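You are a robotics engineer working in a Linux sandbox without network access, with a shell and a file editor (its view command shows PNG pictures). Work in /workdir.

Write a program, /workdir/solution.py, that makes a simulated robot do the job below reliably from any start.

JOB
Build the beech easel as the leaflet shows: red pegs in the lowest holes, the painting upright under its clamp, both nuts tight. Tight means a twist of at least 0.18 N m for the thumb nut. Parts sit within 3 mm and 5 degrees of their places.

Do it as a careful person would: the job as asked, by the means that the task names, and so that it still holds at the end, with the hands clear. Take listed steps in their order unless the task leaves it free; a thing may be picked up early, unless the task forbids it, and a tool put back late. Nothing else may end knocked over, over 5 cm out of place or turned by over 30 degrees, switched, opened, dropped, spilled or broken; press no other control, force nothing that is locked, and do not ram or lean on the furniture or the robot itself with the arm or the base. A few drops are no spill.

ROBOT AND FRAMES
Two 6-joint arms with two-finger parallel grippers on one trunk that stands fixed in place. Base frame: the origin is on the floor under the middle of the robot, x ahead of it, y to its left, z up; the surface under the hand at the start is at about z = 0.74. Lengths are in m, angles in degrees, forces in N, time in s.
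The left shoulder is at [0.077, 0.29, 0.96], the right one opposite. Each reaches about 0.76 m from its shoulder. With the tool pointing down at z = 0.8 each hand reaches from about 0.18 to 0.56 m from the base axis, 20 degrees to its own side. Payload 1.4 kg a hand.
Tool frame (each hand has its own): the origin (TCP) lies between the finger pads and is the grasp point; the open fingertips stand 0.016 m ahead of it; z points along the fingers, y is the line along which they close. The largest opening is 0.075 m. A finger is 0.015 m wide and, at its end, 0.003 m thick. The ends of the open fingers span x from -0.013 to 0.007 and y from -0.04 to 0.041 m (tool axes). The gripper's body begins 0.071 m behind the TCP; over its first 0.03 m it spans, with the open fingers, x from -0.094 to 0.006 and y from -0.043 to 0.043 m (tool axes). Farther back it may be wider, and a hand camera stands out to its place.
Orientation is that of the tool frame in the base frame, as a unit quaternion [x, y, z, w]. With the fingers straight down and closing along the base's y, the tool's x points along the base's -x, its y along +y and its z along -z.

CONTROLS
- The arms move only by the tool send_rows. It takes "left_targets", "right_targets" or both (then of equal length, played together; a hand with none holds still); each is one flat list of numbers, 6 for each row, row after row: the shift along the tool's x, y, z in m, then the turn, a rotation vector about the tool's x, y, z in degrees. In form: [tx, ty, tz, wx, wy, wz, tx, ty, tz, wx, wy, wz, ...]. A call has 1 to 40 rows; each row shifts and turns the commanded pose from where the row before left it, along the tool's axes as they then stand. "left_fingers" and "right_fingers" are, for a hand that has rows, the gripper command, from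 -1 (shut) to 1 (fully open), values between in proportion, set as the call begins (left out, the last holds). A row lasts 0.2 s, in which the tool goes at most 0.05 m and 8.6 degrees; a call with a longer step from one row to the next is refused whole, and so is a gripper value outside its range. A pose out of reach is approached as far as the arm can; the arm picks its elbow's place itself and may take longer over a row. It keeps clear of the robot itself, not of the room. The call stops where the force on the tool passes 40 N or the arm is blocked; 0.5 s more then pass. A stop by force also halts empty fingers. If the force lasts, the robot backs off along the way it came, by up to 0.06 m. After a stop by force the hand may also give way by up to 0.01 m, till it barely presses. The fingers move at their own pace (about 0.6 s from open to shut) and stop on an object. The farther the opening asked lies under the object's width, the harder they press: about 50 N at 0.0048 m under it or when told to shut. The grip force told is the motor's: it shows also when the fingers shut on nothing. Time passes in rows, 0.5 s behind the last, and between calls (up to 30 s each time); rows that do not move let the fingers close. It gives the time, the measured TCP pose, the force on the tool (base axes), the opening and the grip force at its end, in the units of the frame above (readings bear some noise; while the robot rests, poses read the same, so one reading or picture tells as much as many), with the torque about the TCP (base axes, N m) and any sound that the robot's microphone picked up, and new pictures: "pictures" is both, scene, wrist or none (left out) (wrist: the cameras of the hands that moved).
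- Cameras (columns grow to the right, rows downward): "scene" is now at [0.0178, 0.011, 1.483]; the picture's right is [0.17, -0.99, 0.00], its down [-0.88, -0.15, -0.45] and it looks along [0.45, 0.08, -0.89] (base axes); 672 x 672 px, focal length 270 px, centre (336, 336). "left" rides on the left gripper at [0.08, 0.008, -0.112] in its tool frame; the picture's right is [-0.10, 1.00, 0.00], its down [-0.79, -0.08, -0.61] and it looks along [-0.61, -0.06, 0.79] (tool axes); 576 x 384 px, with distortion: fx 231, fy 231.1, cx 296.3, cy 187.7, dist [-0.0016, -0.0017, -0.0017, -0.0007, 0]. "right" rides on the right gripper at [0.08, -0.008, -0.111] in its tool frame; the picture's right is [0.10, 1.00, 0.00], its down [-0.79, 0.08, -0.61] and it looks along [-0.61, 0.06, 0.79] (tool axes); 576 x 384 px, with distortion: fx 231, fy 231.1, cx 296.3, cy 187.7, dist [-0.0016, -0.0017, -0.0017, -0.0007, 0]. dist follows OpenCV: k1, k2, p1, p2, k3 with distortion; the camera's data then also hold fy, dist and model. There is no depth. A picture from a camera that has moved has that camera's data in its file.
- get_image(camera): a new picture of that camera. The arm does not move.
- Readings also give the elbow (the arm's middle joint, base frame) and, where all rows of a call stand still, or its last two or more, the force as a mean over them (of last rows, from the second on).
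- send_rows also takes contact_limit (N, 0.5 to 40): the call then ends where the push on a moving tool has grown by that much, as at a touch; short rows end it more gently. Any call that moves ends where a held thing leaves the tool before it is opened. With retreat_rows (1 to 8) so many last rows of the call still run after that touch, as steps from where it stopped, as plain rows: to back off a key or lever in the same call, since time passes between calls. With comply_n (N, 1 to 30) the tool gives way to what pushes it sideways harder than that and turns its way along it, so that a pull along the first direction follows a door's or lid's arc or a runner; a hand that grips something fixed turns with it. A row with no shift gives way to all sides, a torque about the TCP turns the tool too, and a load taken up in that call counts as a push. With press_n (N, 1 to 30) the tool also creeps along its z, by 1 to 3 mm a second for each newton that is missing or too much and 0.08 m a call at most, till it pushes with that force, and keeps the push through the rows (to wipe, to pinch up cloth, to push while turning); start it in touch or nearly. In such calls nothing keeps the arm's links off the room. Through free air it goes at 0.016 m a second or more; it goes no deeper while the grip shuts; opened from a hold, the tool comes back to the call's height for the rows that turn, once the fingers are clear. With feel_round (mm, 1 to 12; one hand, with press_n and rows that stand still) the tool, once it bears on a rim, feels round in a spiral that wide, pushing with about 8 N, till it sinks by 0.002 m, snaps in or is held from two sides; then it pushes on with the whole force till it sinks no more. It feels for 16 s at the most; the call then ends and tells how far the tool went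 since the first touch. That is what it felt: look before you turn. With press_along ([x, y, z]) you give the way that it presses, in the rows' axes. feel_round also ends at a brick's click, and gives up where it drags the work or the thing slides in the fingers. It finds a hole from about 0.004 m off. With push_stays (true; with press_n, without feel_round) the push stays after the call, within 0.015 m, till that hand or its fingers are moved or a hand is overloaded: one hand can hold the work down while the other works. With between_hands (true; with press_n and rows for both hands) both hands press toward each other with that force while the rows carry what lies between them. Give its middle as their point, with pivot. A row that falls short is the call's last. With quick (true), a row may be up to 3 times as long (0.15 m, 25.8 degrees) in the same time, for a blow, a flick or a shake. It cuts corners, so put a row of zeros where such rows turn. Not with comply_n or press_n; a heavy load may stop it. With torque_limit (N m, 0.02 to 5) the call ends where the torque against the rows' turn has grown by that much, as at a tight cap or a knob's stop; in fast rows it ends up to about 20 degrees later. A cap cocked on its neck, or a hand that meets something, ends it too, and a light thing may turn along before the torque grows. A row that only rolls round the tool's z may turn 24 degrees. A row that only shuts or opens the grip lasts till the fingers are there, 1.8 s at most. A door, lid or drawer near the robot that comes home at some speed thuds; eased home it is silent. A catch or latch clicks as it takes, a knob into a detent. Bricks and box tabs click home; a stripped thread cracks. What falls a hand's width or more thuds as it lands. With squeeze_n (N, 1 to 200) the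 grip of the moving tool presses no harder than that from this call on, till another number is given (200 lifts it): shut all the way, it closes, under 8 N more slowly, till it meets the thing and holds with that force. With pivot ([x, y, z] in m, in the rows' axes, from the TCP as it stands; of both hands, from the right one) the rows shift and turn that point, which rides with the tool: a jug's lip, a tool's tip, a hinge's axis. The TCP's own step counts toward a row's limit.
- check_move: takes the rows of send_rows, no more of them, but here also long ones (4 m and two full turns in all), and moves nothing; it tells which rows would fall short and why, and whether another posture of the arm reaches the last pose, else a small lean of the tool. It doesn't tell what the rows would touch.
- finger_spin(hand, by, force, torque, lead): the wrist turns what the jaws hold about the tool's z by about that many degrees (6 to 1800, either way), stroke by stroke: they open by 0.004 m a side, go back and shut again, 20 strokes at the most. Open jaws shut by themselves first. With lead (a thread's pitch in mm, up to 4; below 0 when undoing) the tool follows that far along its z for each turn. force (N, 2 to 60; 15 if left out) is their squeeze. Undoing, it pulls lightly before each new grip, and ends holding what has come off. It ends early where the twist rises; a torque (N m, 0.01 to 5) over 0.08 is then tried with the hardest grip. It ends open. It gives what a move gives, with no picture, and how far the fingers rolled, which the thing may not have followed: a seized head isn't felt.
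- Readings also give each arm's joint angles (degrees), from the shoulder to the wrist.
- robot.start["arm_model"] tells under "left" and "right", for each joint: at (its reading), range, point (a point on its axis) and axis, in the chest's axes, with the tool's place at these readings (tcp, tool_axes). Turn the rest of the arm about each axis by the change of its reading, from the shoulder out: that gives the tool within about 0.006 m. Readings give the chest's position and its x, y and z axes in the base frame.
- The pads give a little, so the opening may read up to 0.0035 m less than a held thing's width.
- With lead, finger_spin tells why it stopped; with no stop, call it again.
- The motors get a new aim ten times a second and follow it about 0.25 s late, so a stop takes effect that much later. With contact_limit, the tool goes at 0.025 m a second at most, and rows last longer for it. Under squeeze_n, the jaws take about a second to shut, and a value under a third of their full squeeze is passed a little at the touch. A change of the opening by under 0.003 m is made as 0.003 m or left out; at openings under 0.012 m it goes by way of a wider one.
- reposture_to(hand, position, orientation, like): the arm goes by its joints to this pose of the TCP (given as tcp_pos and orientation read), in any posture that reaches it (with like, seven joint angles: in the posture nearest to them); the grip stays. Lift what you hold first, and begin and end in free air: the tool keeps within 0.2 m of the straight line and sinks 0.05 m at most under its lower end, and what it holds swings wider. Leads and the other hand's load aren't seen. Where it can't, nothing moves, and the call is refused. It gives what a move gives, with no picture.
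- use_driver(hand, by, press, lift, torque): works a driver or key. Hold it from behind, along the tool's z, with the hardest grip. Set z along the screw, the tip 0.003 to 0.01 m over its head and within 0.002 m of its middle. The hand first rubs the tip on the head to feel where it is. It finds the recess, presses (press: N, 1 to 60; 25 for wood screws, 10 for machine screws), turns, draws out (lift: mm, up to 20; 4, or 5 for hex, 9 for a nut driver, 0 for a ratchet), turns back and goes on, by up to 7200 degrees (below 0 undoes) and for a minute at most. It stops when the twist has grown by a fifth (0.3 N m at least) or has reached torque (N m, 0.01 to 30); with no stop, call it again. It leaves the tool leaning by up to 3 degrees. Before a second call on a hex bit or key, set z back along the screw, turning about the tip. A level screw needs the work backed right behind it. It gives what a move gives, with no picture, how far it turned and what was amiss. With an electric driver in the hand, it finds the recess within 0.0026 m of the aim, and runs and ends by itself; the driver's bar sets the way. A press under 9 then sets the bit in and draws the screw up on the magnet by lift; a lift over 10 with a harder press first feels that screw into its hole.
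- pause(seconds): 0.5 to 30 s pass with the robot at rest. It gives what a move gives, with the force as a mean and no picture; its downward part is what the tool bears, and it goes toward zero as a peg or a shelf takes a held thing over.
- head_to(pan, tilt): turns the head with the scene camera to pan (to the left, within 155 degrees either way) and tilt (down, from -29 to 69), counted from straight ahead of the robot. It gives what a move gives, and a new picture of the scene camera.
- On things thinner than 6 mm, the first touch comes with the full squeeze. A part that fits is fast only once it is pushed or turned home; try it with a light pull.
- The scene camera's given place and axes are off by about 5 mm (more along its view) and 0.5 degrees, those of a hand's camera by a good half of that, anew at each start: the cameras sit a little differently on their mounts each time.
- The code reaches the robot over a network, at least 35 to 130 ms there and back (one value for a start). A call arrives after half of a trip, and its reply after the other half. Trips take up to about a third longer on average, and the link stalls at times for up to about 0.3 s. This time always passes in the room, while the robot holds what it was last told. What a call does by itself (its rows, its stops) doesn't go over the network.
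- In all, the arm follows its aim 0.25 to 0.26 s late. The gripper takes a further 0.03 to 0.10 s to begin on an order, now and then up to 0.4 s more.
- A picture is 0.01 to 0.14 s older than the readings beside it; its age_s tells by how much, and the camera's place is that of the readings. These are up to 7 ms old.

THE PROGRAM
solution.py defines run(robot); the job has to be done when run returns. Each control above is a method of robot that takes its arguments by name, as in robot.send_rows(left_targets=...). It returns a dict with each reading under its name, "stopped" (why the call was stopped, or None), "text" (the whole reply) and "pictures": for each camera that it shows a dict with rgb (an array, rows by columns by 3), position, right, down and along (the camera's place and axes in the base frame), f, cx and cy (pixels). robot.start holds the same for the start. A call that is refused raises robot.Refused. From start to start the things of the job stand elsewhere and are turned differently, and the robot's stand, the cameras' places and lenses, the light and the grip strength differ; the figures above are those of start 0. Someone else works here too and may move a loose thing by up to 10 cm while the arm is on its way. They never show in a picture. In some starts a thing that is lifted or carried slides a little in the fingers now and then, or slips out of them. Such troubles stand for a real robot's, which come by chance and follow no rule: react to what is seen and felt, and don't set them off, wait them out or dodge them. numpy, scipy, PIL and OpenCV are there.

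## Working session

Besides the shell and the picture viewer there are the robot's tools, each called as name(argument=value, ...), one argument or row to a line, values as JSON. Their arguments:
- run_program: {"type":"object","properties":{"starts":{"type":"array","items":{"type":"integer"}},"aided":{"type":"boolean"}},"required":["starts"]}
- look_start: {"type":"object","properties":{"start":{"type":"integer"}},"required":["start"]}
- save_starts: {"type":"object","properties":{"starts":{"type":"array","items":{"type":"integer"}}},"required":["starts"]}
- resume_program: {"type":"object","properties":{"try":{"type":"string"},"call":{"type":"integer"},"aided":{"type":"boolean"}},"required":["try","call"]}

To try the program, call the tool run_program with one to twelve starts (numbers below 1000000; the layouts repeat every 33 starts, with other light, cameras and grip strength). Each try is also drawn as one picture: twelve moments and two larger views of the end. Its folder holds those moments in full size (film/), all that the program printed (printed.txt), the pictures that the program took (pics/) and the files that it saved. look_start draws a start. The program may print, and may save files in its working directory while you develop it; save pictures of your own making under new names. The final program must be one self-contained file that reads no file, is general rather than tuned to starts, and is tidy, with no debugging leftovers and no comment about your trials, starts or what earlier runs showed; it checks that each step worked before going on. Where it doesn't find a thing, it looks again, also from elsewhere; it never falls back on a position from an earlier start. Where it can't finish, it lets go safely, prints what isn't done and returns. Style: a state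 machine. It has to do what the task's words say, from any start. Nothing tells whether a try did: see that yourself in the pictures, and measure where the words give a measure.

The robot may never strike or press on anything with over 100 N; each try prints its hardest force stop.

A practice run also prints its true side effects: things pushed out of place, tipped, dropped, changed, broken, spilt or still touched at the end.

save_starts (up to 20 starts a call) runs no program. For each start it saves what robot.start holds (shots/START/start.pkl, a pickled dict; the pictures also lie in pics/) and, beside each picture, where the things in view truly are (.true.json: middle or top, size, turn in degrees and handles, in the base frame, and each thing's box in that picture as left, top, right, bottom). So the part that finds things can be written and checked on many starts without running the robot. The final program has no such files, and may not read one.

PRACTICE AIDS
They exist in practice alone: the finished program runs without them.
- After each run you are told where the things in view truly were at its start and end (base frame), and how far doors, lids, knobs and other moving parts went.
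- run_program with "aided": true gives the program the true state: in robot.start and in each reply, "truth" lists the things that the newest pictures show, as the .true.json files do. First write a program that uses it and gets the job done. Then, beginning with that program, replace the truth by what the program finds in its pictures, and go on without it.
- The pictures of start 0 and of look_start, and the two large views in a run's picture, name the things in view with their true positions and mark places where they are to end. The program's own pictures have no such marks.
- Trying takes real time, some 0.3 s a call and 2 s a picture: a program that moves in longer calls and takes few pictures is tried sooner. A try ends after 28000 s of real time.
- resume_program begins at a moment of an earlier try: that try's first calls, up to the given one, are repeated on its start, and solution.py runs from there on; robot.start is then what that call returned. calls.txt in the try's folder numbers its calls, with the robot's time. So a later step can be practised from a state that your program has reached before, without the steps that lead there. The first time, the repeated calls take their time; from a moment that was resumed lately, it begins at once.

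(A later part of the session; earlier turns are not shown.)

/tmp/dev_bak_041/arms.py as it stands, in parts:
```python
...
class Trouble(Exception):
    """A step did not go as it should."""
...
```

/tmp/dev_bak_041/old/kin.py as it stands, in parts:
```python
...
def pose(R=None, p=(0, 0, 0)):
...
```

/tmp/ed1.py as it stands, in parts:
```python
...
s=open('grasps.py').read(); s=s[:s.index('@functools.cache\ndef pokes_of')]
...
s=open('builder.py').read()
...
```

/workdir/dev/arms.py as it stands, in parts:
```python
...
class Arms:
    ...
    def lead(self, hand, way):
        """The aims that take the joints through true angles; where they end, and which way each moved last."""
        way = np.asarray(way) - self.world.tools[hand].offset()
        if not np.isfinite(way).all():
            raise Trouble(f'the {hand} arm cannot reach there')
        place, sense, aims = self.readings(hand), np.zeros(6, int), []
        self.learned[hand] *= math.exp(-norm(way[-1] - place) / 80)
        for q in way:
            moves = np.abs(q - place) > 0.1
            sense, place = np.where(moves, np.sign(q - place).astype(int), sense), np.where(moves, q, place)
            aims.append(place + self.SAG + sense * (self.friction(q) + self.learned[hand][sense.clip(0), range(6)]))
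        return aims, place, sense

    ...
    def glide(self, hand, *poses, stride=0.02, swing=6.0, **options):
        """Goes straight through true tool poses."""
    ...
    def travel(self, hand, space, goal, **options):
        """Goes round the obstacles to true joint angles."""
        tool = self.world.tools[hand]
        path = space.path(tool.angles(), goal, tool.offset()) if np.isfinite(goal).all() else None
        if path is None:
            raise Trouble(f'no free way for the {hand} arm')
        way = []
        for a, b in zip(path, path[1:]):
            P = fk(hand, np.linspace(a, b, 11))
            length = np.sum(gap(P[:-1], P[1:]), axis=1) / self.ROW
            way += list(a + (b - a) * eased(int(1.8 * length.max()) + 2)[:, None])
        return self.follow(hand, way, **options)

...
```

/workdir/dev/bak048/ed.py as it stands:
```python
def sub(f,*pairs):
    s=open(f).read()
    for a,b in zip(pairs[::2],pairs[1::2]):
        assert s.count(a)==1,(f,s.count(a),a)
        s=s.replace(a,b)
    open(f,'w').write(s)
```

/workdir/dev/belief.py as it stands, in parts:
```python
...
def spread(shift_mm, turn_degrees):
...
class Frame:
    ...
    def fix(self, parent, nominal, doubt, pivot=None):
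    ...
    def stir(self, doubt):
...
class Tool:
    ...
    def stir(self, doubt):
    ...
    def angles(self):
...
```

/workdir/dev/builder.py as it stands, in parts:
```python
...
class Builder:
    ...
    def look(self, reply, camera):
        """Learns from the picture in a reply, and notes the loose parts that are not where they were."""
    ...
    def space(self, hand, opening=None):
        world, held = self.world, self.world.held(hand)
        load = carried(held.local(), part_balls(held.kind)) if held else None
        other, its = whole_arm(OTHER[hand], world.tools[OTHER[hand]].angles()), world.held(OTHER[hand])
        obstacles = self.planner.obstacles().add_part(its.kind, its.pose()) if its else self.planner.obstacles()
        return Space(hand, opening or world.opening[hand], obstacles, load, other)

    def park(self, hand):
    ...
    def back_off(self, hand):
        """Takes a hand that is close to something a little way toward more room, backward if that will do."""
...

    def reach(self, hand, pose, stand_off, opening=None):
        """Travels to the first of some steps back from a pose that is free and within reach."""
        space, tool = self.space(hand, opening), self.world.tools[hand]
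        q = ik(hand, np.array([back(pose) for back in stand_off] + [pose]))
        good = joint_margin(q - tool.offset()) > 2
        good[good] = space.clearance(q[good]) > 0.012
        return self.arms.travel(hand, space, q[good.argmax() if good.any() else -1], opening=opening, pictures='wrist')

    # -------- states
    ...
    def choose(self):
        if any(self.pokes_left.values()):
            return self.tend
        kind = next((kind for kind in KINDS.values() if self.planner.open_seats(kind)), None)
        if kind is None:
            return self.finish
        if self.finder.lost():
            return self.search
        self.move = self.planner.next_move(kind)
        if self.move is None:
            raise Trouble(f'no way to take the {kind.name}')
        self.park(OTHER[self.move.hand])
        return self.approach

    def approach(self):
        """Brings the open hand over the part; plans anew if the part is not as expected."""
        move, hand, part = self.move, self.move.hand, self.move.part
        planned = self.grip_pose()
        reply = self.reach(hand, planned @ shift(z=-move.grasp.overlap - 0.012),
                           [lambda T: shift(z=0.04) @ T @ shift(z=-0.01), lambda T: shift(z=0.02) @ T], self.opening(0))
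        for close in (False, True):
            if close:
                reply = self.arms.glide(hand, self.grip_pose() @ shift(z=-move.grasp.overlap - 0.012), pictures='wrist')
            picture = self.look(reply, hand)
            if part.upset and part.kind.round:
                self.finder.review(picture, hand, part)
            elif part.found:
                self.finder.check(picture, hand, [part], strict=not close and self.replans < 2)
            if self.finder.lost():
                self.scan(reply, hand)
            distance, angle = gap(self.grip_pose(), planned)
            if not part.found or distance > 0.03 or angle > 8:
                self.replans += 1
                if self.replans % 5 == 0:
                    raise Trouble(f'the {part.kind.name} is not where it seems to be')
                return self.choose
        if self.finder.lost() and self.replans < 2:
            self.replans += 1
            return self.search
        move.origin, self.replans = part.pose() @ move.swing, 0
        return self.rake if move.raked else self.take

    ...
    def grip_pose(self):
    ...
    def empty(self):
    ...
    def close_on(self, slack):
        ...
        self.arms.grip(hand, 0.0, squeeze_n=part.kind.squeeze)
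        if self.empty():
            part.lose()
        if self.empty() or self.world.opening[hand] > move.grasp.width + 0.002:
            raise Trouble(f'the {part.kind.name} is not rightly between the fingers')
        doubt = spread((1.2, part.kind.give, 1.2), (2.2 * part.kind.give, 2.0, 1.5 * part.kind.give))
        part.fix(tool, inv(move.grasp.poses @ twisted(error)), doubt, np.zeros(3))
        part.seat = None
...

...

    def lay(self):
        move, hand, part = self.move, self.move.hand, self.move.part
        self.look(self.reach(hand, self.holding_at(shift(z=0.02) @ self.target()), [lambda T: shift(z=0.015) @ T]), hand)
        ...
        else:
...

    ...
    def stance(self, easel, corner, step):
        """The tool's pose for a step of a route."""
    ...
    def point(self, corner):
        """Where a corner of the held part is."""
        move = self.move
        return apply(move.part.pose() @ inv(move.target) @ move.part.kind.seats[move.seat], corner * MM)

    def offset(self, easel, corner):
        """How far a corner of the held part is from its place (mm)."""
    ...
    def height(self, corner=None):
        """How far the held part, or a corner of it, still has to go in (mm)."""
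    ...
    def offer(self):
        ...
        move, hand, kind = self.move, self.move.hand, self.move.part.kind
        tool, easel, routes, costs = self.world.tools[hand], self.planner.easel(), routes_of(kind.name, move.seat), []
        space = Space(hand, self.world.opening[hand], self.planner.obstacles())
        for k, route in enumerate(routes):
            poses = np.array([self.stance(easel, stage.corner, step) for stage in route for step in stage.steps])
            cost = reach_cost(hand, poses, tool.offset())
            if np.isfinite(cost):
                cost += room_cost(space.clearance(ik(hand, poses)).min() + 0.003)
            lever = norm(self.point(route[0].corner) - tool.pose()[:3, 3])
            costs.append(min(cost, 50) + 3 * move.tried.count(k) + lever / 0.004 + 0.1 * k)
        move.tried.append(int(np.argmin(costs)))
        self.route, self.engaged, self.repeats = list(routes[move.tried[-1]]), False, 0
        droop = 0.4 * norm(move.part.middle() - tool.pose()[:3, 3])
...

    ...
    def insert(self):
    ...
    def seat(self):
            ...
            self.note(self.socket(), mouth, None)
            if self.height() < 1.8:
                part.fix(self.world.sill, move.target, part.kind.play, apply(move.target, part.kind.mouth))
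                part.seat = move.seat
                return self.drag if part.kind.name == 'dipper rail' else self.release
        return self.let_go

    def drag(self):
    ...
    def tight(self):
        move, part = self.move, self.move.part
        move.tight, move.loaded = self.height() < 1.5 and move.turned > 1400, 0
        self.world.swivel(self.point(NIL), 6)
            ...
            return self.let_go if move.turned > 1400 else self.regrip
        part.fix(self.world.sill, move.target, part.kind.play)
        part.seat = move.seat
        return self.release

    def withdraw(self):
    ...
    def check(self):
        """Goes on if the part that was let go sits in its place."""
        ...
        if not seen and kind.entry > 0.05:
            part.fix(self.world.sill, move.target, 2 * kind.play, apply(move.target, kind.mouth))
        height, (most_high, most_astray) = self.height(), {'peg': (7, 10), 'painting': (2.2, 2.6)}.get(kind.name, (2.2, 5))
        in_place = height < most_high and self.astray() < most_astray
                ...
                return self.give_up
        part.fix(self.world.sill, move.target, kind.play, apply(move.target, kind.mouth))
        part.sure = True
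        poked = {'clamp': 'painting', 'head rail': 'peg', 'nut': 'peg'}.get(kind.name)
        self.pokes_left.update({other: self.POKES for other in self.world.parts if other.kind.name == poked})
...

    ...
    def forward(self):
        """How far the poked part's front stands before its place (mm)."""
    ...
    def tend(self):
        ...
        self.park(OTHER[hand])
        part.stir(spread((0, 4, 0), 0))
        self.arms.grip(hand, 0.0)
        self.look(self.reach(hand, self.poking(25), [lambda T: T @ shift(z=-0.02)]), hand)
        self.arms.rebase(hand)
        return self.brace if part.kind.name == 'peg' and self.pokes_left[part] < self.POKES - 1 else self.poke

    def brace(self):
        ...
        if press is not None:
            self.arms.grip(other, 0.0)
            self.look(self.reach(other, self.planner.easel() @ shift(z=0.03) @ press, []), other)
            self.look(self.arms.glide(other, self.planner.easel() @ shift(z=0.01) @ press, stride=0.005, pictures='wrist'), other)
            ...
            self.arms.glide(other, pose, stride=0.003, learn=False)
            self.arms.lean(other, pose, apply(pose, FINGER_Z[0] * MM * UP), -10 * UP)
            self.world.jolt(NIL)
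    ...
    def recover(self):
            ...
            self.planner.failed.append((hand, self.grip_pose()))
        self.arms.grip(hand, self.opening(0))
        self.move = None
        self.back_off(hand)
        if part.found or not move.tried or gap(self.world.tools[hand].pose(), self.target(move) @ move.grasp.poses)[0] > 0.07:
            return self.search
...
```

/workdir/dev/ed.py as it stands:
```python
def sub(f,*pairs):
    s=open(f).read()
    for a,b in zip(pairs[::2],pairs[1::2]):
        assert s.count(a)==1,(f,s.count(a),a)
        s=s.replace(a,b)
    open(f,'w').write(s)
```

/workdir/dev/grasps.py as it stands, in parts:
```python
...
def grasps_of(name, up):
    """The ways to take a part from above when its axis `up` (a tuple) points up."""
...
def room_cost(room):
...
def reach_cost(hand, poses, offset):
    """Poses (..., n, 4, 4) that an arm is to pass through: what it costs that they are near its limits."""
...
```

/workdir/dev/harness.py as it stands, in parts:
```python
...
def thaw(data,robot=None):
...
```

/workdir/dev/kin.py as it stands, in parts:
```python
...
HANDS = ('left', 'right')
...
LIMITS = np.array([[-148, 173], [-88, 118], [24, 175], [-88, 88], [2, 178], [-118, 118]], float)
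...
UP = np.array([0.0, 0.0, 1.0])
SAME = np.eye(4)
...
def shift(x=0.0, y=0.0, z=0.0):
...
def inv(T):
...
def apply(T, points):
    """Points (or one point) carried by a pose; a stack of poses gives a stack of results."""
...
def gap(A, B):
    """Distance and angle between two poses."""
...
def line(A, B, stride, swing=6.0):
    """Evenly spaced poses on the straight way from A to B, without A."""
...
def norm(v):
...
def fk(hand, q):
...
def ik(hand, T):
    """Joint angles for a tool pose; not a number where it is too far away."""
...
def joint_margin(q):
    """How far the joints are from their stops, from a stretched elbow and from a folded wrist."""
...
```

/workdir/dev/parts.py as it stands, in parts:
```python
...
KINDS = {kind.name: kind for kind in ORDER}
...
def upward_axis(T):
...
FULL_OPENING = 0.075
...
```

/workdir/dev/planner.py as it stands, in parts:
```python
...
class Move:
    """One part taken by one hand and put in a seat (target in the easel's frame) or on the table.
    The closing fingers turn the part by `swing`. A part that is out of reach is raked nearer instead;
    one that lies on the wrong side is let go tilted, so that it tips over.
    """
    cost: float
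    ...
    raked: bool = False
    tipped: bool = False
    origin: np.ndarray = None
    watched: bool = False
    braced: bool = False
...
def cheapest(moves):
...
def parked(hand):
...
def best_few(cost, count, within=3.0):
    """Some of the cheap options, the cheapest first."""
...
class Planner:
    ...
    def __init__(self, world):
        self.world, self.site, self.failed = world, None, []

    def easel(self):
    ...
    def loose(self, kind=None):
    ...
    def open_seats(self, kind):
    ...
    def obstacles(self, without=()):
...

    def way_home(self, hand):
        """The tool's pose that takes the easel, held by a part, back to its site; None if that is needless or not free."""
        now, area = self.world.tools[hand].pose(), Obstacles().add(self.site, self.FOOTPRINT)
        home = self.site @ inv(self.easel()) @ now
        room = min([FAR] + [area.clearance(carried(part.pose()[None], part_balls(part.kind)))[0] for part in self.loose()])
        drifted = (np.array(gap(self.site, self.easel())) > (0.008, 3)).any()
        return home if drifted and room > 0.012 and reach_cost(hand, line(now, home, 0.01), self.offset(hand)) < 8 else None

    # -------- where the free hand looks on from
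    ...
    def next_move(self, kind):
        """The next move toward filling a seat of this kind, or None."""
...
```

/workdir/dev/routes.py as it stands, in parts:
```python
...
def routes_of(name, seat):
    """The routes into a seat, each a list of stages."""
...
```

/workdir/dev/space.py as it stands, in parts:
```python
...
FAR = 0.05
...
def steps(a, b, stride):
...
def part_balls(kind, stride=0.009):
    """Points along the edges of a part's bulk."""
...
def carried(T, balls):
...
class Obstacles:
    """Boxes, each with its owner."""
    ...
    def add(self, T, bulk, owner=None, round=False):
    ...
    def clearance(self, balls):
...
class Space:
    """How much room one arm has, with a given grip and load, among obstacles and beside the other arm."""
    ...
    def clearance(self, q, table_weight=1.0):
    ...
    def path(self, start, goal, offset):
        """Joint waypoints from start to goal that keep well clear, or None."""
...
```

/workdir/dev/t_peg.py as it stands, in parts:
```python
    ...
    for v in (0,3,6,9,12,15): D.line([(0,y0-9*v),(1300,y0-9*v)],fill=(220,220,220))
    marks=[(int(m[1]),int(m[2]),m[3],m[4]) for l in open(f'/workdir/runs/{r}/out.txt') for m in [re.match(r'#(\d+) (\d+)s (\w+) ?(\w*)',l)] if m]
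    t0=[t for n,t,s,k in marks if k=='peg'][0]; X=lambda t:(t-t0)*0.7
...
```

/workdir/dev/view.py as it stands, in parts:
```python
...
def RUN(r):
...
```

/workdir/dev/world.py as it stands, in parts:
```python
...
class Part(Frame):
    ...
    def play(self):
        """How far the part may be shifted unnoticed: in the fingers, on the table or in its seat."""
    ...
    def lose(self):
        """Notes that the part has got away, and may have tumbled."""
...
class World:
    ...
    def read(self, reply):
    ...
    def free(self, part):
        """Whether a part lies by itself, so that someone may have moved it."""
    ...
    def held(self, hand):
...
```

```bash
cd /workdir/dev; grep -n "def check" -A48 finder.py; grep -n "def lost" -A4 finder.py; sed -n 95,166p parts.py
```

```text
222:    def check(self, picture, camera, parts, strict=False):
223-        """Counts as lost those of some loose parts whose places are in sight and do not show them."""
224-        view = self.view(picture, camera, parts)
225-        for part in parts:
226-            gain, quality, in_sight = view.rate(part.kind, part.pose())
227-            if in_sight > 0.5 and unit(view.eye - part.middle())[2] > 0.55:
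228-                least = self.LIKELY[part.kind.shape.surface] - (0.05 if strict else 0.35)
229-                part.found = gain > 0 and quality > least or self.world.support.get(part, 0) > 0.65
230-                part.found &= not (strict and view.turned_round(part.kind, part.pose()))
231-
232-    def review(self, picture, camera, part):
233-        """Decides from close by which way up a round part has come to lie."""
234-        world, kind, middle, options = self.world, part.kind, part.middle(), []
235-        eye = world.cameras[camera].pose()[:3, 3]
236-        for up in ways_up(kind):
237-            for turn in np.arange(0, 360, 360 if abs(up[2]) == 1 else 30):
238-                T = rz(turn) @ resting(kind, up)
239-                spot = eye + (middle - eye) * (eye[2] - apply(T, kind.shape.middle)[2]) / (eye[2] - middle[2])
240-                part.lay(shift(*spot[:2]) @ T, on_table(3, 10 * (abs(up[2]) < 1)))
241-                fit = world.fit(picture, camera, [part])
242-                options.append((fit.support[part] + 0.05 * (up[2] == 1), part.nominal, part.spread, fit))
243-        rating, T, doubt, fit = max(options, key=lambda option: option[0])
244-        part.lay(T, doubt)
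245-        fit.accept()
246-        part.found, part.upset = rating > 0.3, rating < 0.6
247-
248-    def lost(self):
249-        return [part for part in self.world.parts if not part.found]
250-
251-    def find(self, picture, camera):
252-        """Gives the lost parts the places that explain the picture best; tells whether any was found."""
253-        lost, view, options = self.lost(), self.view(picture, camera), []
254-        for kind in dict.fromkeys(part.kind for part in lost):
255-            upset = any(part.upset for part in lost if part.kind is kind)
256-            for k, up in enumerate(ways_up(kind)[:None if upset else 1]):
257-                for T in view.proposals(kind, up):
258-                    gain, quality, in_sight = view.rate(kind, T)
259-                    if quality > self.LIKELY[kind.shape.surface] and in_sight > 0.55 and self.possible(kind, T):
260-                        options.append((gain * quality ** 4 * (1 - 0.05 * (k > 0)), quality, kind, T))
261-        taken = np.zeros(MAP.shape[:2], bool)
262-        for _, quality, kind, T in sorted(options, key=lambda option: -option[0]):
263-            part, cover = next(part for part in lost if part.kind is kind), view.cover(kind, T)
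264-            if taken[cover].mean() < 0.3 and not part.found:
265-                taken |= cover
266-                part.lay(T, on_table(2.5, 0 if kind.round and abs(T[2, 2]) > 0.9 else 0.15 / kind.shape.radius))
267-                part.shy = camera != 'scene'
268-                part.quality = quality
269-        return taken.any()
270-
248:    def lost(self):
249-        return [part for part in self.world.parts if not part.found]
250-
251-    def find(self, picture, camera):
252-        """Gives the lost parts the places that explain the picture best; tells whether any was found."""
                                   (-19, 19, -44, -18, 12, 20)],
             [(x - 8, x + 8, -8, 8, 12, 28) for x in (-30, -25, 25, 30)] + [(x - 8, x + 8, -8, 8, 0, 28) for x in (-79, 79)],
             [place(0, -114.55, 3.5)], 24.5, mouths=posts, taker='foot', play=(1.5, 0.5, 1.0, 0.1, 0.4)),
        Kind('upright', upright, [(-6, 6, -9, 9, -21, 0), (-9, 9, -12, 12, 0, 200), (-3, 3, -3, 3, 200, 222)],
             [(-9, 9, -12, 12, 4, 196)], both(POSTS_Y, 28), 21, half_turn, rx(-90),
             spot=(0, 0, 55), view=(0, 0, -1), mouths=[(0, 0, -21)], taker='foot', play=(0.6, 0.5, 0.3, 0.3, 1.2)),
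        Kind('peg', peg, [(-8, 8, -16, 0, -8, 8), (-4, 4, 0, 22, -4, 4)],
             [(-8, 8, -16, -4, -8, 8), (-8, 8, -19, -7, -8, 8)],
             both(POSTS_Y - 12, 50), 22, ry(np.arange(0, 360, 45)), way_in=(0, 1, 0), spot=(0, -8, 0),
             view=(0, 1, 0), mouths=[(0, 22, 0)], taker='upright', front=(0, -16, -3), play=(0.6, 0.8, 1.5, 3, 1.5)),
        Kind('ledge', ledge, ledge_bulk, [(-90, 90, -38, 18, 0, 16)], [place(0, POSTS_Y, 57.8)], 192.2, mouths=posts, taker='upright', play=(0.7, 0.5, 1.5, 0.3, 0.4)),
        Kind('painting', painting, [(-70, 70, -8, 8, 0, 100)], [(-70, 70, -8, 8, 83, 100)],
             [place(0, POSTS_Y - 21.8, 73.8)], 7, squeeze=20, give=1.2, mouths=posts, taker='ledge',
             front=(0, -6.5, 70), play=(1.5, 1.2, 1.0, 0.3, 0.8)),
        Kind('clamp', clamp, [(-74, 74, -38, 18, 0, 22)], [(-74, 74, -38, 18, 4, 22)],
             [place(0, POSTS_Y, 167.5)], 76.2, mouths=posts, taker='upright', play=(0.8, 0.8, 1.5, 0.5, 0.4)),
        Kind('head rail', head, [(-80, 80, -12, 12, 0, 12)], [(-80, 80, -12, 12, 0, 12)],
             [place(0, POSTS_Y, 228.2)], 21.8, half_turn, mouths=posts, taker='upright', play=(1.0, 1.0, 0.3, 0.2, 0.7)),
        Kind('nut', nut, [(-14, 14, -14, 14, 0, 19)], [(-14, 14, -7, 7, 3, 19)], both(POSTS_Y, 240.2), 9.8, any_turn,
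             round=True, taker='upright', play=(0.8, 0.8, 0.5, 0.5, 0)),
        Kind('cup', cup, [(-16, 16, -16, 16, 0, 34)], [(-16, 16, -7, 7, 12, 34)], [place(0, -145.55, 15.3)], 8.2,
             any_turn, squeeze=12, round=True, taker='dipper rail', play=(1.5, 1.2, 0.5, 0.5, 0))]


ORDER = make_kinds()
KINDS = {kind.name: kind for kind in ORDER}


def resting(kind, up):
    """The pose of a part that lies on the table with its middle over the origin and the given direction up."""
    up = unit(np.array(up, float))
    x = np.eye(3)[np.abs(up).argmin()]
    T = at(np.zeros(3), np.array([x, np.cross(up, x), up]))
    return shift(*-apply(T, kind.shape.middle)[:2], TABLE_Z - apply(T, np.vstack(kind.shape.corners))[:, 2].min()) @ T


def upward_axis(T):
    k = int(np.abs(T[2, :3]).argmax())
    return tuple(np.eye(3)[k] * np.sign(T[2, k]) + 0.0)


# ---------------------------------------------------------------- the gripper (mm, in the tool's frame)

FINGER_Z = np.array([16, 8, 0, -10, -20, -38, -52, -66.0])
FINGER_BACK = np.array([-5, -11, -18, -28, -38, -60, -90, -92.0])
FINGER_OUTSIDE = np.array([2.2, 3.2, 4.5, 7.0, 10.2, 17.2, 21.5, 25.0])
FINGER_FRONT = 7.0
FULL_OPENING = 0.075


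def finger_shape():
    """The finger on the side of +y, from its pad."""
    shape = Shape('black')
    rings = [[(x, y, z) for x in (FINGER_FRONT, back) for y in (0, outside)]
             for z, back, outside in zip(FINGER_Z, FINGER_BACK, FINGER_OUTSIDE)]
    for a, b in zip(rings, rings[1:]):
        shape.solid(a + b)
    return shape.edge([ring[1] for ring in rings[-2::-1]] + [ring[0] for ring in rings[:3]]).done()


def palm_shape():
    shape = Shape('black')
    shape.solid(corners((-94, 7, -45, 45, -84, -61)))
    shape.solid(corners((-73, -15, -29, 29, -190, -84)))
    return shape.done()


FINGER, PALM = finger_shape(), palm_shape()
MIRROR = np.diag([1.0, -1.0, 1.0, 1.0])
TABLE = Shape('table').block([(100, 1100, -700, 700, -30, -0.1)]).done()

PLATE = Shape('black').block([(-80, 165, -410, 410, 820, 890)]).done()
```

```bash
cd /workdir/runs; for r in 046_* 048_*; do grep -H -B6 -A6 "let_go peg" $r/out.txt | grep -E "SEEN|let_go|retake|check|withdraw|Trouble|choose" | cut -c1-120; done | sed 's/\/out.txt//' | head -80; grep -c "seat peg" 048_*/out.txt
```

```text
046_start11-   #508 r0 SEEN h=6.4  at -1.9 -6.4 0.4 / 0.3 -0.3 -2.3  F 1 -1 -2
046_start11-   #510 r0 SEEN h=5.7  at -1.9 -5.7 0.5 / 1.1 -0.5 -2.1  F -3 -1 -1
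046_start11:#510 1254s let_go peg right seat 1
046_start11-#513 1262s check peg right seat 1
046_start11-#514 1262s retake peg right seat 1
048_start46-   #592 r1 SEEN h=14.1  at -2 -14.1 0.6 / 0.9 -0.1 -7.3  F 1 -1 -1
048_start46-   #594 r1 SEEN h=16.5  at -2 -16.5 -3.7 / 3.1 -3.8 -6.1  F -1 -0 -0
048_start46:#594 1385s let_go peg right seat 1
048_start46-Trouble: the right arm cannot reach there.
048_start46-#603 1414s choose 
048_start51-   #484 r0 SEEN h=10.4  at -4.7 -10.4 -2.8 / -0.9 0.5 -0.7  F 1 -1 -1
048_start51-   #486 r0 SEEN h=11.0  at -1.2 -11 1.6 / 5.5 -0.5 -6.1  F 1 -1 -2
048_start51:#486 1149s let_go peg right seat 1
048_start51-#489 1156s check peg right seat 1
048_start51-#490 1156s choose 
048_start33/out.txt:2
048_start37/out.txt:1
048_start38/out.txt:2
048_start45/out.txt:2
048_start46/out.txt:2
048_start47/out.txt:0
048_start48/out.txt:2
048_start50/out.txt:2
048_start51/out.txt:2
048_start53/out.txt:2
048_start54/out.txt:2
048_start56/out.txt:2
```

```bash
cd /workdir/runs; grep -A42 -m1 "^#4[0-9][0-9] .*seat peg right seat 1" 048_start51/out.txt | cut -c1-170; grep -B28 "1385s let_go" 048_start46/out.txt | cut -c1-170
```

```text
#480 1137s seat peg right seat 1
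  look#481  err [-3.   1.4 -1.6] sill [-8. -1.  0.]
  eye2#482 peg:0.50 err [-3.1  1.3 -1.6] sill [-8. -1.  0.]
   #482 r0 SEEN h=10.4  at -4.9 -10.4 -2.5 / -2.6 1.2 -0.2  F -0 -2 -1
  look#483  err [-2.3  1.3 -1.3] sill [-9. -2.  0.]
  eye2#484 peg:0.41 err [-2.2  0.9 -1.4] sill [-9. -1.  0.]
   #484 r0 SEEN h=10.4  at -4.7 -10.4 -2.8 / -0.9 0.5 -0.7  F 1 -1 -1
  look#485 upri:0.39 err [-2.3  1.5 -1.6] sill [-9. -2.  0.]
  eye2#486 peg:0.56 err [0.1 0.9 0.8] sill [-9. -1.  0.]
   #486 r0 SEEN h=11.0  at -1.2 -11 1.6 / 5.5 -0.5 -6.1  F 1 -1 -2
#486 1149s let_go peg right seat 1
#486 1149s release peg right seat 1
  look#489 upri:0.37 peg:0.64 err [-1.6  6.8 -0.5] sill [-9. -1.  0.]
#489 1156s check peg right seat 1
  eye2#490 peg:0.20 err [-1.6  6.8 -0.5] sill [-9. -1.  0.]
#490 1156s choose 
#490 1156s tend peg right seat 1
  look#494 peg:0.21 err [ 2.4 11.8  1.1] sill [-9. -1.  0.]
#495 1179s poke peg right seat 1
  look#496 peg:0.23 err [ 2.4 11.8  1.1] sill [-9. -1.  0.]
   poke #497 tip [ 0.3 -5.5 -0.1] out 0.0  F [0. 1. 0.]
  look#499 peg:0.43 err [0.3 1.2 0.2] sill [-8. -1.  0.]
   poke #499 tip [-2.7  0.7  2.4] out 0.0  F [-0. -1. -1.]
  look#501 peg:0.52 err [-0.9  0.9  0.2] sill [-8. -1.  0.]
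#501 1192s choose 
#501 1192s approach peg right seat None
  look#503 peg:0.93 err [-1.9  1.7 -0.1] sill [-9. -1.  0.]
  look#504 peg:0.92 err [-1.7  1.8 -0. ] sill [-9. -1.  0.]
#504 1210s take peg right seat None
  settle 3.9 1.0 [ 0.5 -0.6  0.4  0.4  0.2  0.2]
  look#508 peg:0.85 err [-1.3  2.  -1. ] sill [-9. -1.  0.]
#508 1218s lay peg right seat None
  look#509 peg:0.84 err [-3.1  2.1  4.6] sill [-7. -5.  0.]
#510 1227s release peg right seat None
  look#513 peg:0.89 err [-3.3  2.3 -0.1] sill [-8. -4.  0.]
#513 1231s choose 
#513 1231s approach peg right seat 0
  look#514 peg:0.80 err [-2.3  1.9 -0.1] sill [-8. -3.  0.]
  look#515 peg:0.45 err [-2.2  1.8 -0.1] sill [-8. -3.  0.]
#515 1239s take peg right seat 0
  settle 2.1 1.3 [ 0.7  0.1  0.8 -0.7 -0.4  0.2]
  look#519 peg:0.92 err [-4.1  5.8 -6. ] sill [-8. -3.  0.]
#519 1247s offer peg right seat 0
#570 1334s offer peg right seat 1
#570 1334s align peg right seat 1
  look#572 peg:0.57 err [-0.2 -3.2  1.1] sill [-2.  7.  0.]
  eye2#573 peg:0.50 peg:0.35 err [-0.5 -0.2 -0.2] sill [-2.  7.  0.]
#573 1341s insert peg right seat 1
   #574 r1 1 -24 -3.3 / -24 0 0  at 1.1 -23.8 -3.3 / -23.7 1.5 1.3  F -2 -2 0
  look#575 peg:0.38 err [-0.7  0.4 -0.3] sill [-2.  7.  0.]
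  eye2#576 peg:0.33 peg:0.34 err [-0.7  0.6 -0.2] sill [-2.  7.  0.]
   #580 r1 1 -24 -3.3 / -24 0 0  at 1.9 -23.9 -3.5 / -23.9 1.3 1.3  F -2 -1 -0
   #582 r1 1 -19 -3.3 / -24 0 0  at -0 -20.7 -2.7 / -24.4 2.3 0.6  F -1 -0 -0
   #583 r1 1 -17.3 -1 / -24 0 0  at -0.1 -20.1 -2.4 / -23.9 2.1 0.9  F -3 -2 -1
   #584 r1 1 -16.3 1.2 / -24 0 0  at 0.7 -18.7 0.3 / -22.6 2.4 0.7  F 1 -0 0
   #585 r1 0 -14.5 1.2 / -13.2 0 0  at -1.6 -18.3 -0.6 / -13.8 0.2 0  F -0 -1 0
   #586 r1 0 -11.5 0.5 / -2.4 0 0  at -2.2 -13.3 -0.5 / -2.9 0.9 -0.1  F -0 -1 1
  look#587 upri:0.25 peg:0.81 err [-1.5  4.8 -1. ] sill [-2.  6.  0.]
  eye2#588 peg:0.49 peg:0.24 err [-0.4  5.1  0.6] sill [-1.  7.  0.]
   #588 r1 SEEN h=16.9  at -0.4 -16.8 -0.3 / -1.7 1.2 -2.7  F 0 0 0
#588 1368s slide peg right seat 1
#588 1368s seat peg right seat 1
  look#589 upri:0.31 peg:0.54 pain:0.40 err [-0.6  4.9  0.3] sill [-1.  5.  0.]
  eye2#590 peg:0.66 peg:0.29 err [-1.   0.5  0.5] sill [-1.  6.  0.]
   #590 r1 SEEN h=20.2  at -1 -20.2 1 / -0.5 0.2 -6.5  F 1 -1 -1
  look#591 peg:0.56 pain:0.34 err [-0.   2.3  0.7] sill [-2.  6.  0.]
  eye2#592 peg:0.32 err [0.3 0.8 0.7] sill [-2.  7.  0.]
   #592 r1 SEEN h=14.1  at -2 -14.1 0.6 / 0.9 -0.1 -7.3  F 1 -1 -1
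  look#593 peg:0.56 cup:0.06 err [ 1.1 30.2 -3.5] sill [ -8. -20.   0.]
  eye2#594 peg:0.39 err [-0.7 -1.1 -3.6] sill [-2.  7.  0.]
   #594 r1 SEEN h=16.5  at -2 -16.5 -3.7 / 3.1 -3.8 -6.1  F -1 -0 -0
#594 1385s let_go peg right seat 1
```

```bash
cd /workdir/dev; cat > /tmp/fix1.py <<'EOF'
from ed import sub
sub('builder.py',
"""        return Space(hand, opening or world.opening[hand], obstacles, load, other)
""","""        return Space(hand, world.opening[hand] if opening is None else opening, obstacles, load, other)
""",
"""    def reach(self, hand, pose, stand_off, opening=None):
        \"\"\"Travels to the first of some steps back from a pose that is free and within reach.\"\"\"
        space, tool = self.space(hand, opening), self.world.tools[hand]
        q = ik(hand, np.array([back(pose) for back in stand_off] + [pose]))
        good = joint_margin(q - tool.offset()) > 2
        good[good] = space.clearance(q[good]) > 0.012
        return self.arms.travel(hand, space, q[good.argmax() if good.any() else -1], opening=opening, pictures='wrist')
""","""    def first_free(self, hand, poses, openings):
        \"\"\"The joint angles of the first of some poses that is within reach and has room for the fingers, or else of the last.\"\"\"
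        q = ik(hand, np.array(poses))
        good = joint_margin(q - self.world.tools[hand].offset()) > 2
        for opening in openings:
            if good.any():
                good[good] = self.space(hand, opening).clearance(q[good]) > 0.012
        return q[good.argmax() if good.any() else -1]

    def reach(self, hand, pose, stand_off):
        \"\"\"Travels to the first of some steps back from a pose that is free and within reach.\"\"\"
        goal = self.first_free(hand, [back(pose) for back in stand_off] + [pose], [self.world.opening[hand]])
        return self.arms.travel(hand, self.space(hand), goal, pictures='wrist')

    def set_fingers(self, hand, opening):
        \"\"\"Opens or shuts an empty hand, after taking it to where its fingers catch on nothing.\"\"\"
        tool, before = self.world.tools[hand], self.world.opening[hand]
        if abs(opening - before) < 0.003:
            return
        aways = [shift(z=up) @ tool.pose() @ shift(z=-back) for back, up in (
            (0, 0), (0.025, 0), (0.015, 0.02), (0, 0.035), (0.05, 0), (0.04, 0.04), (0, 0.07), (0.06, 0.08))]
        goal = self.first_free(hand, aways + [fk(hand, parked(hand))], steps(before, opening, 0.012))
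        if np.abs(goal - tool.angles()).max() > 0.5:
            self.arms.travel(hand, self.space(hand), goal)
        self.arms.grip(hand, opening)
        if self.world.opening[hand] > opening + 0.006:
            self.arms.grip(hand, before)
            raise Trouble(f'something is between the {hand} fingers')
""",
"""        self.move = self.planner.next_move(kind)
""","""        self.move, self.route = self.planner.haul() or self.planner.next_move(kind), []
""",
"""        planned = self.grip_pose()
        reply = self.reach(hand, planned @ shift(z=-move.grasp.overlap - 0.012),
                           [lambda T: shift(z=0.04) @ T @ shift(z=-0.01), lambda T: shift(z=0.02) @ T], self.opening(0))
""","""        planned = self.grip_pose()
        self.set_fingers(hand, self.opening(0))
        reply = self.reach(hand, planned @ shift(z=-move.grasp.overlap - 0.012),
                           [lambda T: shift(z=0.04) @ T @ shift(z=-0.01), lambda T: shift(z=0.02) @ T])
""",
"""            elif part.found:
                self.finder.check(picture, hand, [part], strict""","""            elif part.loose():
                self.finder.check(picture, hand, [part], strict""",
"""        if self.empty():
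            part.lose()
        if self.empty() or self.world.opening[hand] > move.grasp.width + 0.002:
            raise""","""        if self.empty() or self.world.opening[hand] > move.grasp.width + 0.002:
            if not part.sure:
                part.lose()
            raise""",
"""            return self.approach
        self.look(self.arms.glide(hand, shift(z=Planner.LIFT)""","""            return self.approach
        if move.hauled:
            self.count_seated()
            return self.drag
        self.look(self.arms.glide(hand, shift(z=Planner.LIFT)""",
"""    def lay(self):
""","""    def count_seated(self, doubt=1.0):
        \"\"\"Takes the part to be in its place, within so many times its play.\"\"\"
        move, kind = self.move, self.move.part.kind
        move.part.fix(self.world.sill, move.target, doubt * kind.play, apply(move.target, kind.mouth))
        move.part.seat = move.seat

    def lay(self):
""",
"""        move.tried.append(int(np.argmin(costs)))
""","""        if not feasible:
            raise Trouble(f'the {hand} arm cannot bring the {kind.name} to its seat')
        move.tried.append(min(feasible, key=feasible.get))
""",
"""routes_of(kind.name, move.seat), []
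        space = Space(""","""routes_of(kind.name, move.seat), {}
        space = Space(""",
"""tool, easel, routes, costs = self.world""","""tool, easel, routes, feasible = self.world""",
"""            cost = reach_cost(hand, poses, tool.offset())
            if np.isfinite(cost):
                cost += room_cost(space.clearance(ik(hand, poses)).min() + 0.003)
            lever = norm(self.point(route[0].corner) - tool.pose()[:3, 3])
            costs.append(min(cost, 50) + 3 * move.tried.count(k) + lever / 0.004 + 0.1 * k)
""","""            q, lever = ik(hand, poses), norm(self.point(route[0].corner) - tool.pose()[:3, 3])
            if joint_margin(q - tool.offset()).min() > -1:
                cost = reach_cost(hand, poses, tool.offset()) + room_cost(space.clearance(q).min() + 0.003)
                feasible[k] = min(cost, 50) + 3 * move.tried.count(k) + lever / 0.004 + 0.1 * k
""",
"""            if self.height() < 1.8:
                part.fix(self.world.sill, move.target, part.kind.play, apply(move.target, part.kind.mouth))
                part.seat = move.seat
                return self.drag if part.kind.name == 'dipper rail' else self.release
""","""            if self.height() < 1.8:
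                self.count_seated()
                return self.drag if part.kind.name == 'dipper rail' else self.release
            if part.kind.name == 'peg' and self.height() > (12.5 if push == 4 else 17):
                return self.withdraw
""",
"""        part.fix(self.world.sill, move.target, part.kind.play)
        part.seat = move.seat
        return self.release
""","""        self.count_seated()
        return self.release
""",
"""        move, part = self.move, self.move.part
        move.tight, move.loaded""","""        move = self.move
        move.tight, move.loaded""",
"""            part.fix(self.world.sill, move.target, 2 * kind.play, apply(move.target, kind.mouth))
""","""            self.count_seated(2.0)
""",
"""        part.fix(self.world.sill, move.target, kind.play, apply(move.target, kind.mouth))
        part.sure = True
""","""        self.count_seated()
        part.sure = True
""",
"""        part.stir(spread((0, 4, 0), 0))
        self.arms.grip(hand, 0.0)
""","""        part.stir(spread((0, 4, 0), 0))
        self.set_fingers(hand, 0.0)
""",
"""        return self.brace if part.kind.name == 'peg' and self.pokes_left[part] < self.POKES - 1 else self.poke
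""","""        stubborn = self.pokes_left[part] < self.POKES - 1 or self.forward() > 3.5
        return self.brace if part.kind.name == 'peg' and stubborn else self.poke
""",
"""            self.arms.grip(other, 0.0)
""","""            self.set_fingers(other, 0.0)
""",
"""-10 * UP)""","""-8 * UP)""",
"""        self.arms.grip(hand, self.opening(0))
        self.move = None
        self.back_off(hand)
        if part.found or""","""        if gap(self.world.tools[hand].pose(), self.grip_pose())[0] < 0.03 and move.grasp.width:
            self.arms.grip(hand, min(max(self.opening(1), self.world.opening[hand] + 0.008), FULL_OPENING))
        self.move = None
        self.back_off(hand)
        if part.seat is not None and not part.sure and part is not self.world.sill:
            self.move = move
            self.look(self.arms.robot.get_image(camera=hand), hand)
            return self.check
        if part.found or""",
)
sub('planner.py',
"""    one that lies on the wrong side is let go tilted, so that it tips over.
""","""    one that lies on the wrong side is let go tilted, so that it tips over; a hauled one takes the easel along.
""",
"""    tipped: bool = False
""","""    tipped: bool = False
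    hauled: bool = False
""",
"""        self.world, self.site, self.failed = world, None, []
""","""        self.world, self.site, self.failed, self.hauls = world, None, [], 0
""",
"""    def way_home(self, hand):
        \"\"\"The tool's pose that takes the easel, held by a part, back to its site; None if that is needless or not free.\"\"\"
        now, area = self.world.tools[hand].pose(), Obstacles().add(self.site, self.FOOTPRINT)
        home = self.site @ inv(self.easel()) @ now
        room = min([FAR] + [area.clearance(carried(part.pose()[None], part_balls(part.kind)))[0] for part in self.loose()])
        drifted = (np.array(gap(self.site, self.easel())) > (0.008, 3)).any()
        return home if drifted and room > 0.012 and reach_cost(hand, line(now, home, 0.01), self.offset(hand)) < 8 else None
""","""    def may_go_home(self, distance, angle):
        \"\"\"Whether the easel has drifted from its site by more than so much, and the site is free.\"\"\"
        area = Obstacles().add(self.site, self.FOOTPRINT)
        room = min([FAR] + [area.clearance(carried(part.pose()[None], part_balls(part.kind)))[0] for part in self.loose()])
        return (np.array(gap(self.site, self.easel())) > (distance, angle)).any() and room > 0.012

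    def way_home(self, hand):
        \"\"\"The tool's pose that takes the easel, held by a part, back to its site; None if that is needless or not free.\"\"\"
        now = self.world.tools[hand].pose()
        home = self.site @ inv(self.easel()) @ now
        return home if self.may_go_home(0.008, 3) and reach_cost(hand, line(now, home, 0.01), self.offset(hand)) < 8 else None

    def haul(self):
        \"\"\"A move that takes the half-built easel by its dipper rail, if it has drifted far from its site; or None.\"\"\"
        rail, moves = next(part for part in self.world.parts if part.kind.name == 'dipper rail'), []
        if not (rail.sure and self.hauls < 4 and self.open_seats(KINDS['ledge']) and self.may_go_home(0.025, 7)):
            return None
        grasps = grasps_of(rail.kind.name, upward_axis(rail.pose()))
        grip = rail.pose() @ grasps.poses
        ways = np.stack([grip @ shift(z=-grasps.overlap - 0.012), grip, self.site @ inv(self.easel()) @ grip], 1)
        for hand in HANDS:
            cost = grasps.cost + reach_cost(hand, ways, self.offset(hand))
            some = best_few(cost, 60, 6.0)
            if len(some):
                room, slack = self.room(hand, ways[some, :2], grasps.width[some], self.obstacles(), self.SLACKS[1:])
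                total, k = cost[some] + room, (cost[some] + room).argmin()
                move = Move(total[k], rail, hand, grasps[some[k]], (slack[k], slack[k]), SAME, rail.nominal, rail.seat, hauled=True)
                moves += [move] * int(move.cost < 10)
        self.hauls += bool(moves)
        return cheapest(moves)
""")
sub('arms.py',
"""        if not np.isfinite(way).all():
""","""        if not (np.abs(way - np.clip(way, *LIMITS.T)) < 3).all():
""",
"""        \"\"\"Goes round the obstacles to true joint angles.\"\"\"
        tool = self.world.tools[hand]
""","""        \"\"\"Goes round the obstacles to true joint angles, more slowly with a part in the hand.\"\"\"
        tool, pace = self.world.tools[hand], self.ROW * ((0.5, 0.85) if self.world.held(hand) else (1, 1))
""",
"""axis=1) / self.ROW
""","""axis=1) / pace
""")
EOF
PYTHONDONTWRITEBYTECODE=1 python3 -c "
import sys; sys.path.insert(0,'/workdir/dev'); exec(open('/tmp/fix1.py').read())"; grep -n "def recover" -A34 builder.py; grep -n "opening=" builder.py arms.py; grep -n "def ik" -A32 kin.py
```

```text
698:    def recover(self):
699-        """Frees the hand after trouble: a part that is still held is laid on the table."""
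700-        move = self.move
701-        if move is None:
702-            return self.search
703-        hand, part = move.hand, move.part
704-        with contextlib.suppress(Trouble):
705-            self.unbrace()
706-            self.park(OTHER[hand])
707-        move.watched = False
708-        self.arms.rebase(hand)
709-        if self.world.held(hand) and not self.empty():
710-            return self.let_go if self.entered() else self.put_down
711-        if self.world.held(hand):
712-            part.lose()
713-        elif part.seat is None and part.found:
714-            self.planner.failed.append((hand, self.grip_pose()))
715-        if gap(self.world.tools[hand].pose(), self.grip_pose())[0] < 0.03 and move.grasp.width:
716-            self.arms.grip(hand, min(max(self.opening(1), self.world.opening[hand] + 0.008), FULL_OPENING))
717-        self.move = None
718-        self.back_off(hand)
719-        if part.seat is not None and not part.sure and part is not self.world.sill:
720-            self.move = move
721-            self.look(self.arms.robot.get_image(camera=hand), hand)
722-            return self.check
723-        if part.found or not move.tried or gap(self.world.tools[hand].pose(), self.target(move) @ move.grasp.poses)[0] > 0.07:
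724-            return self.search
725-        self.move = move
726-        return self.recheck
727-
728-    def put_down(self):
729-        move, hand = self.move, self.move.hand
730-        if move.tried:
731-            back, move.tried = -self.planner.easel()[:3, :3] @ move.part.kind.way_in, []
732-            self.look(self.arms.glide(hand, at(0.015 * back) @ self.world.tools[hand].pose(), stride=0.004, pictures='wrist'), hand)
builder.py:65:    def space(self, hand, opening=None):
arms.py:38:    def send(self, hand, aims, opening=None, pictures='none', **options):
125:def ik(hand, T):
126-    """Joint angles for a tool pose; not a number where it is too far away."""
127-    s = SIDE[hand]
128-    wrist = T[..., :3, 3] - 0.044 * T[..., :3, 0] - 0.1663 * T[..., :3, 2] - SHOULDER[hand]
129-    azimuth = heading(wrist)
130-    M = rz(-azimuth) @ T @ rx(-90 * s)
131-    pitch = np.arctan2(-s * M[..., 0, 1], -s * M[..., 2, 1]) % (2 * math.pi)
132-    r, z = norm(wrist[..., :2]) - 0.02 - 0.074 * np.sin(pitch), wrist[..., 2] - 0.074 * np.cos(pitch)
133-    cos = (r * r + z * z - UPPER_ARM ** 2 - FOREARM ** 2) / (2 * UPPER_ARM * FOREARM)
134-    bend = np.arccos(np.where(np.abs(cos) <= 1, cos, np.nan))
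135-    shoulder = np.arctan2(r, z) - np.arctan2(FOREARM * np.sin(bend), UPPER_ARM + FOREARM * np.cos(bend))
136-    elbow = bend + FOREARM_BEND
137-    return np.degrees(np.stack([-s * np.radians(azimuth), shoulder, elbow, pitch - shoulder - elbow,
138-                                np.arccos(np.clip(M[..., 1, 1], -1, 1)),
139-                                np.arctan2(-s * M[..., 1, 0], s * M[..., 1, 2])], -1))
140-
141-
142-def joint_twists(hand, q):
143-    """What one radian of each joint does to the tool, as twists about the base's origin (6x6)."""
144-    s = SIDE[hand]
145-    F = link_frames(hand, q)
146-    axes = np.array([-s * UP, F[0][:3, 1], F[0][:3, 1], F[0][:3, 1], -s * F[2][:3, 0], F[4][:3, 1]])
147-    points = np.array([SHOULDER[hand]] + [F[i][:3, 3] for i in (0, 1, 2, 3, 3)])
148-    return np.vstack([np.cross(points, axes).T, axes.T])
149-
150-
151-def joint_margin(q):
152-    """How far the joints are from their stops, from a stretched elbow and from a folded wrist."""
153-    low, high = LIMITS[:, 0] + [60, 0, 6, 0, 12, 0], LIMITS[:, 1] - [60, 0, 0, 0, 12, 0]
154-    return np.nan_to_num(np.minimum(q - low, high - q).min(-1), nan=-99.0)
155-
```

```bash
cd /workdir/dev; python3 - <<'EOF'
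import sys; sys.path.insert(0,'/workdir/dev')
from ed import sub
sub('builder.py',
"""[0] < 0.03 and move.grasp.width:
            self.arms.grip(hand, min(max(self.opening(1), self.world.opening[hand] + 0.008), FULL_OPENING))
""","""[0] < 0.06 and move.grasp.width:
            self.arms.grip(hand, np.clip(self.world.opening[hand] + 0.008, *sorted(map(self.opening, (0, 1)))))
""")
EOF
cat > /tmp/t17.py <<'EOF'
import sys,glob,os; sys.path.insert(0,'/workdir/dev')
from view import *
for d in sorted(glob.glob('/workdir/runs/048_*')):
    r=os.path.basename(d); M=RUN(r)['marks']; keys=list(M)
    for i,k in enumerate(keys):
        if k[1]!='offer': continue
        b=thaw(M[k]); move=b.move; hand=move.hand; kind=move.part.kind
        tool,easel=b.world.tools[hand],b.planner.easel(); ms=[]
        for route in routes_of(kind.name,move.seat):
            poses=np.array([b.stance(easel,s.corner,st) for s in route for st in s.steps])
            ms.append(joint_margin(ik(hand,poses)-tool.offset()).min())
        nb=thaw(M[keys[i+1]]); ch=nb.move.tried[-1] if nb.move and nb.move.tried else None
        if ch is None or ms[ch]<3 or min(ms)<0:
            nxt=[kk[1] for kk in keys[i+1:i+9]]
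            print(r[-2:],k[0],kind.name,np.round(ms,1),'chose',ch,[n for n in nxt if n in('withdraw','seat','screw','recover')][:1])
EOF
python3 /tmp/t17.py
```

```text
33 293 upright [ 16.2   8.6  13.6 -13.8] chose 1 ['seat']
33 391 peg [ 16.6  16.3  16.9 -99.   16.3] chose 0 ['seat']
33 434 peg [ 45.1  45.1  45.1 -14.9  30.2] chose 0 ['seat']
37 287 upright [ 16.7  11.4  14.  -10.2] chose 1 ['seat']
37 332 upright [15.1  2.8 16.8 -1.9] chose 0 ['withdraw']
37 371 upright [10.4 -2.1 11.8  4.7] chose 3 ['withdraw']
37 388 upright [10.2 -2.3 11.5  4.4] chose 0 ['withdraw']
37 405 upright [ 8.9 -3.6 10.1  2.6] chose 2 ['withdraw']
37 422 upright [ 7.7 -4.8  8.9  1. ] chose 0 ['seat']
37 467 peg [ 38.3  38.3  38.3 -99.   39.5] chose 0 ['seat']
38 340 upright [ 17.7  -4.4  15.2 -24.9] chose 0 ['seat']
38 385 upright [ 14.7  -3.3  16.4 -15.4] chose 0 ['withdraw']
38 407 upright [ 15.9  -1.   17.5 -13.7] chose 2 ['seat']
38 452 peg [ 16.4  16.4  16.4 -99.   13.4] chose 0 ['withdraw']
38 472 peg [ 12.   11.7  12.2 -99.   16. ] chose 1 ['seat']
38 517 peg [ 44.1  44.1  44.1 -99.   38.1] chose 0 ['seat']
45 275 upright [ 15.8  11.   13.1 -11.2] chose 1 ['withdraw']
45 296 upright [ 16.1  11.3  13.4 -10.1] chose 0 ['seat']
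45 337 upright [ 16.9  -4.3  18.6 -16.5] chose 0 ['seat']
45 388 peg [ 13.4  13.1  13.6 -99.   17.2] chose 0 ['seat']
45 436 peg [44.4 44.4 44.4 -1.9 30.8] chose 0 ['withdraw']
46 354 upright [ 17.2  -6.   14.8 -26. ] chose 0 ['recover']
46 374 upright [ 15.6  -7.9  13.2 -28.7] chose 0 ['seat']
46 425 upright [ 17.1  -4.   18.7 -15.8] chose 0 ['withdraw']
46 446 upright [ 18.   -0.8  19.8 -12.6] chose 2 ['withdraw']
46 463 upright [ 18.5  -0.9  20.2 -12.9] chose 0 ['seat']
46 497 peg [ 40.4  40.4  40.4 -99.   31.4] chose 0 ['seat']
46 545 peg [ 12.6  12.6  12.6 -17.1  10.4] chose 0 ['withdraw']
46 570 peg [ 14.6  14.3  14.8 -99.   18.1] chose 1 ['seat']
47 159 dipper rail [ 4.6 -0.9] chose 0 []
47 254 upright [ 15.8  10.2  13.2 -13.2] chose 1 ['recover']
47 265 upright [ 15.    0.6  12.7 -22.3] chose 0 ['seat']
48 223 upright [ 13.    1.8  10.5 -22.4] chose 0 ['seat']
48 268 upright [ 16.9  -9.3  18.5 -22.2] chose 0 ['withdraw']
48 289 upright [ 15.7 -18.3  14.1 -29.2] chose 2 ['withdraw']
48 306 upright [ 14.9 -18.4  14.7 -29.1] chose 0 ['seat']
48 350 peg [ 20.4  20.4  20.4 -99.   16.7] chose 0 ['seat']
48 915 nut [-2.2 -2.2 -2.5 -2.3 -1.8 -2.6 -1.9 -2.1] chose 2 ['recover']Traceback (most recent call last):
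  File "/tmp/t17.py", line 12, in <module>
    nb=thaw(M[keys[i+1]]); ch=nb.move.tried[-1] if nb.move and nb.move.tried else None
              ~~~~^^^^^
IndexError: list index out of range
```

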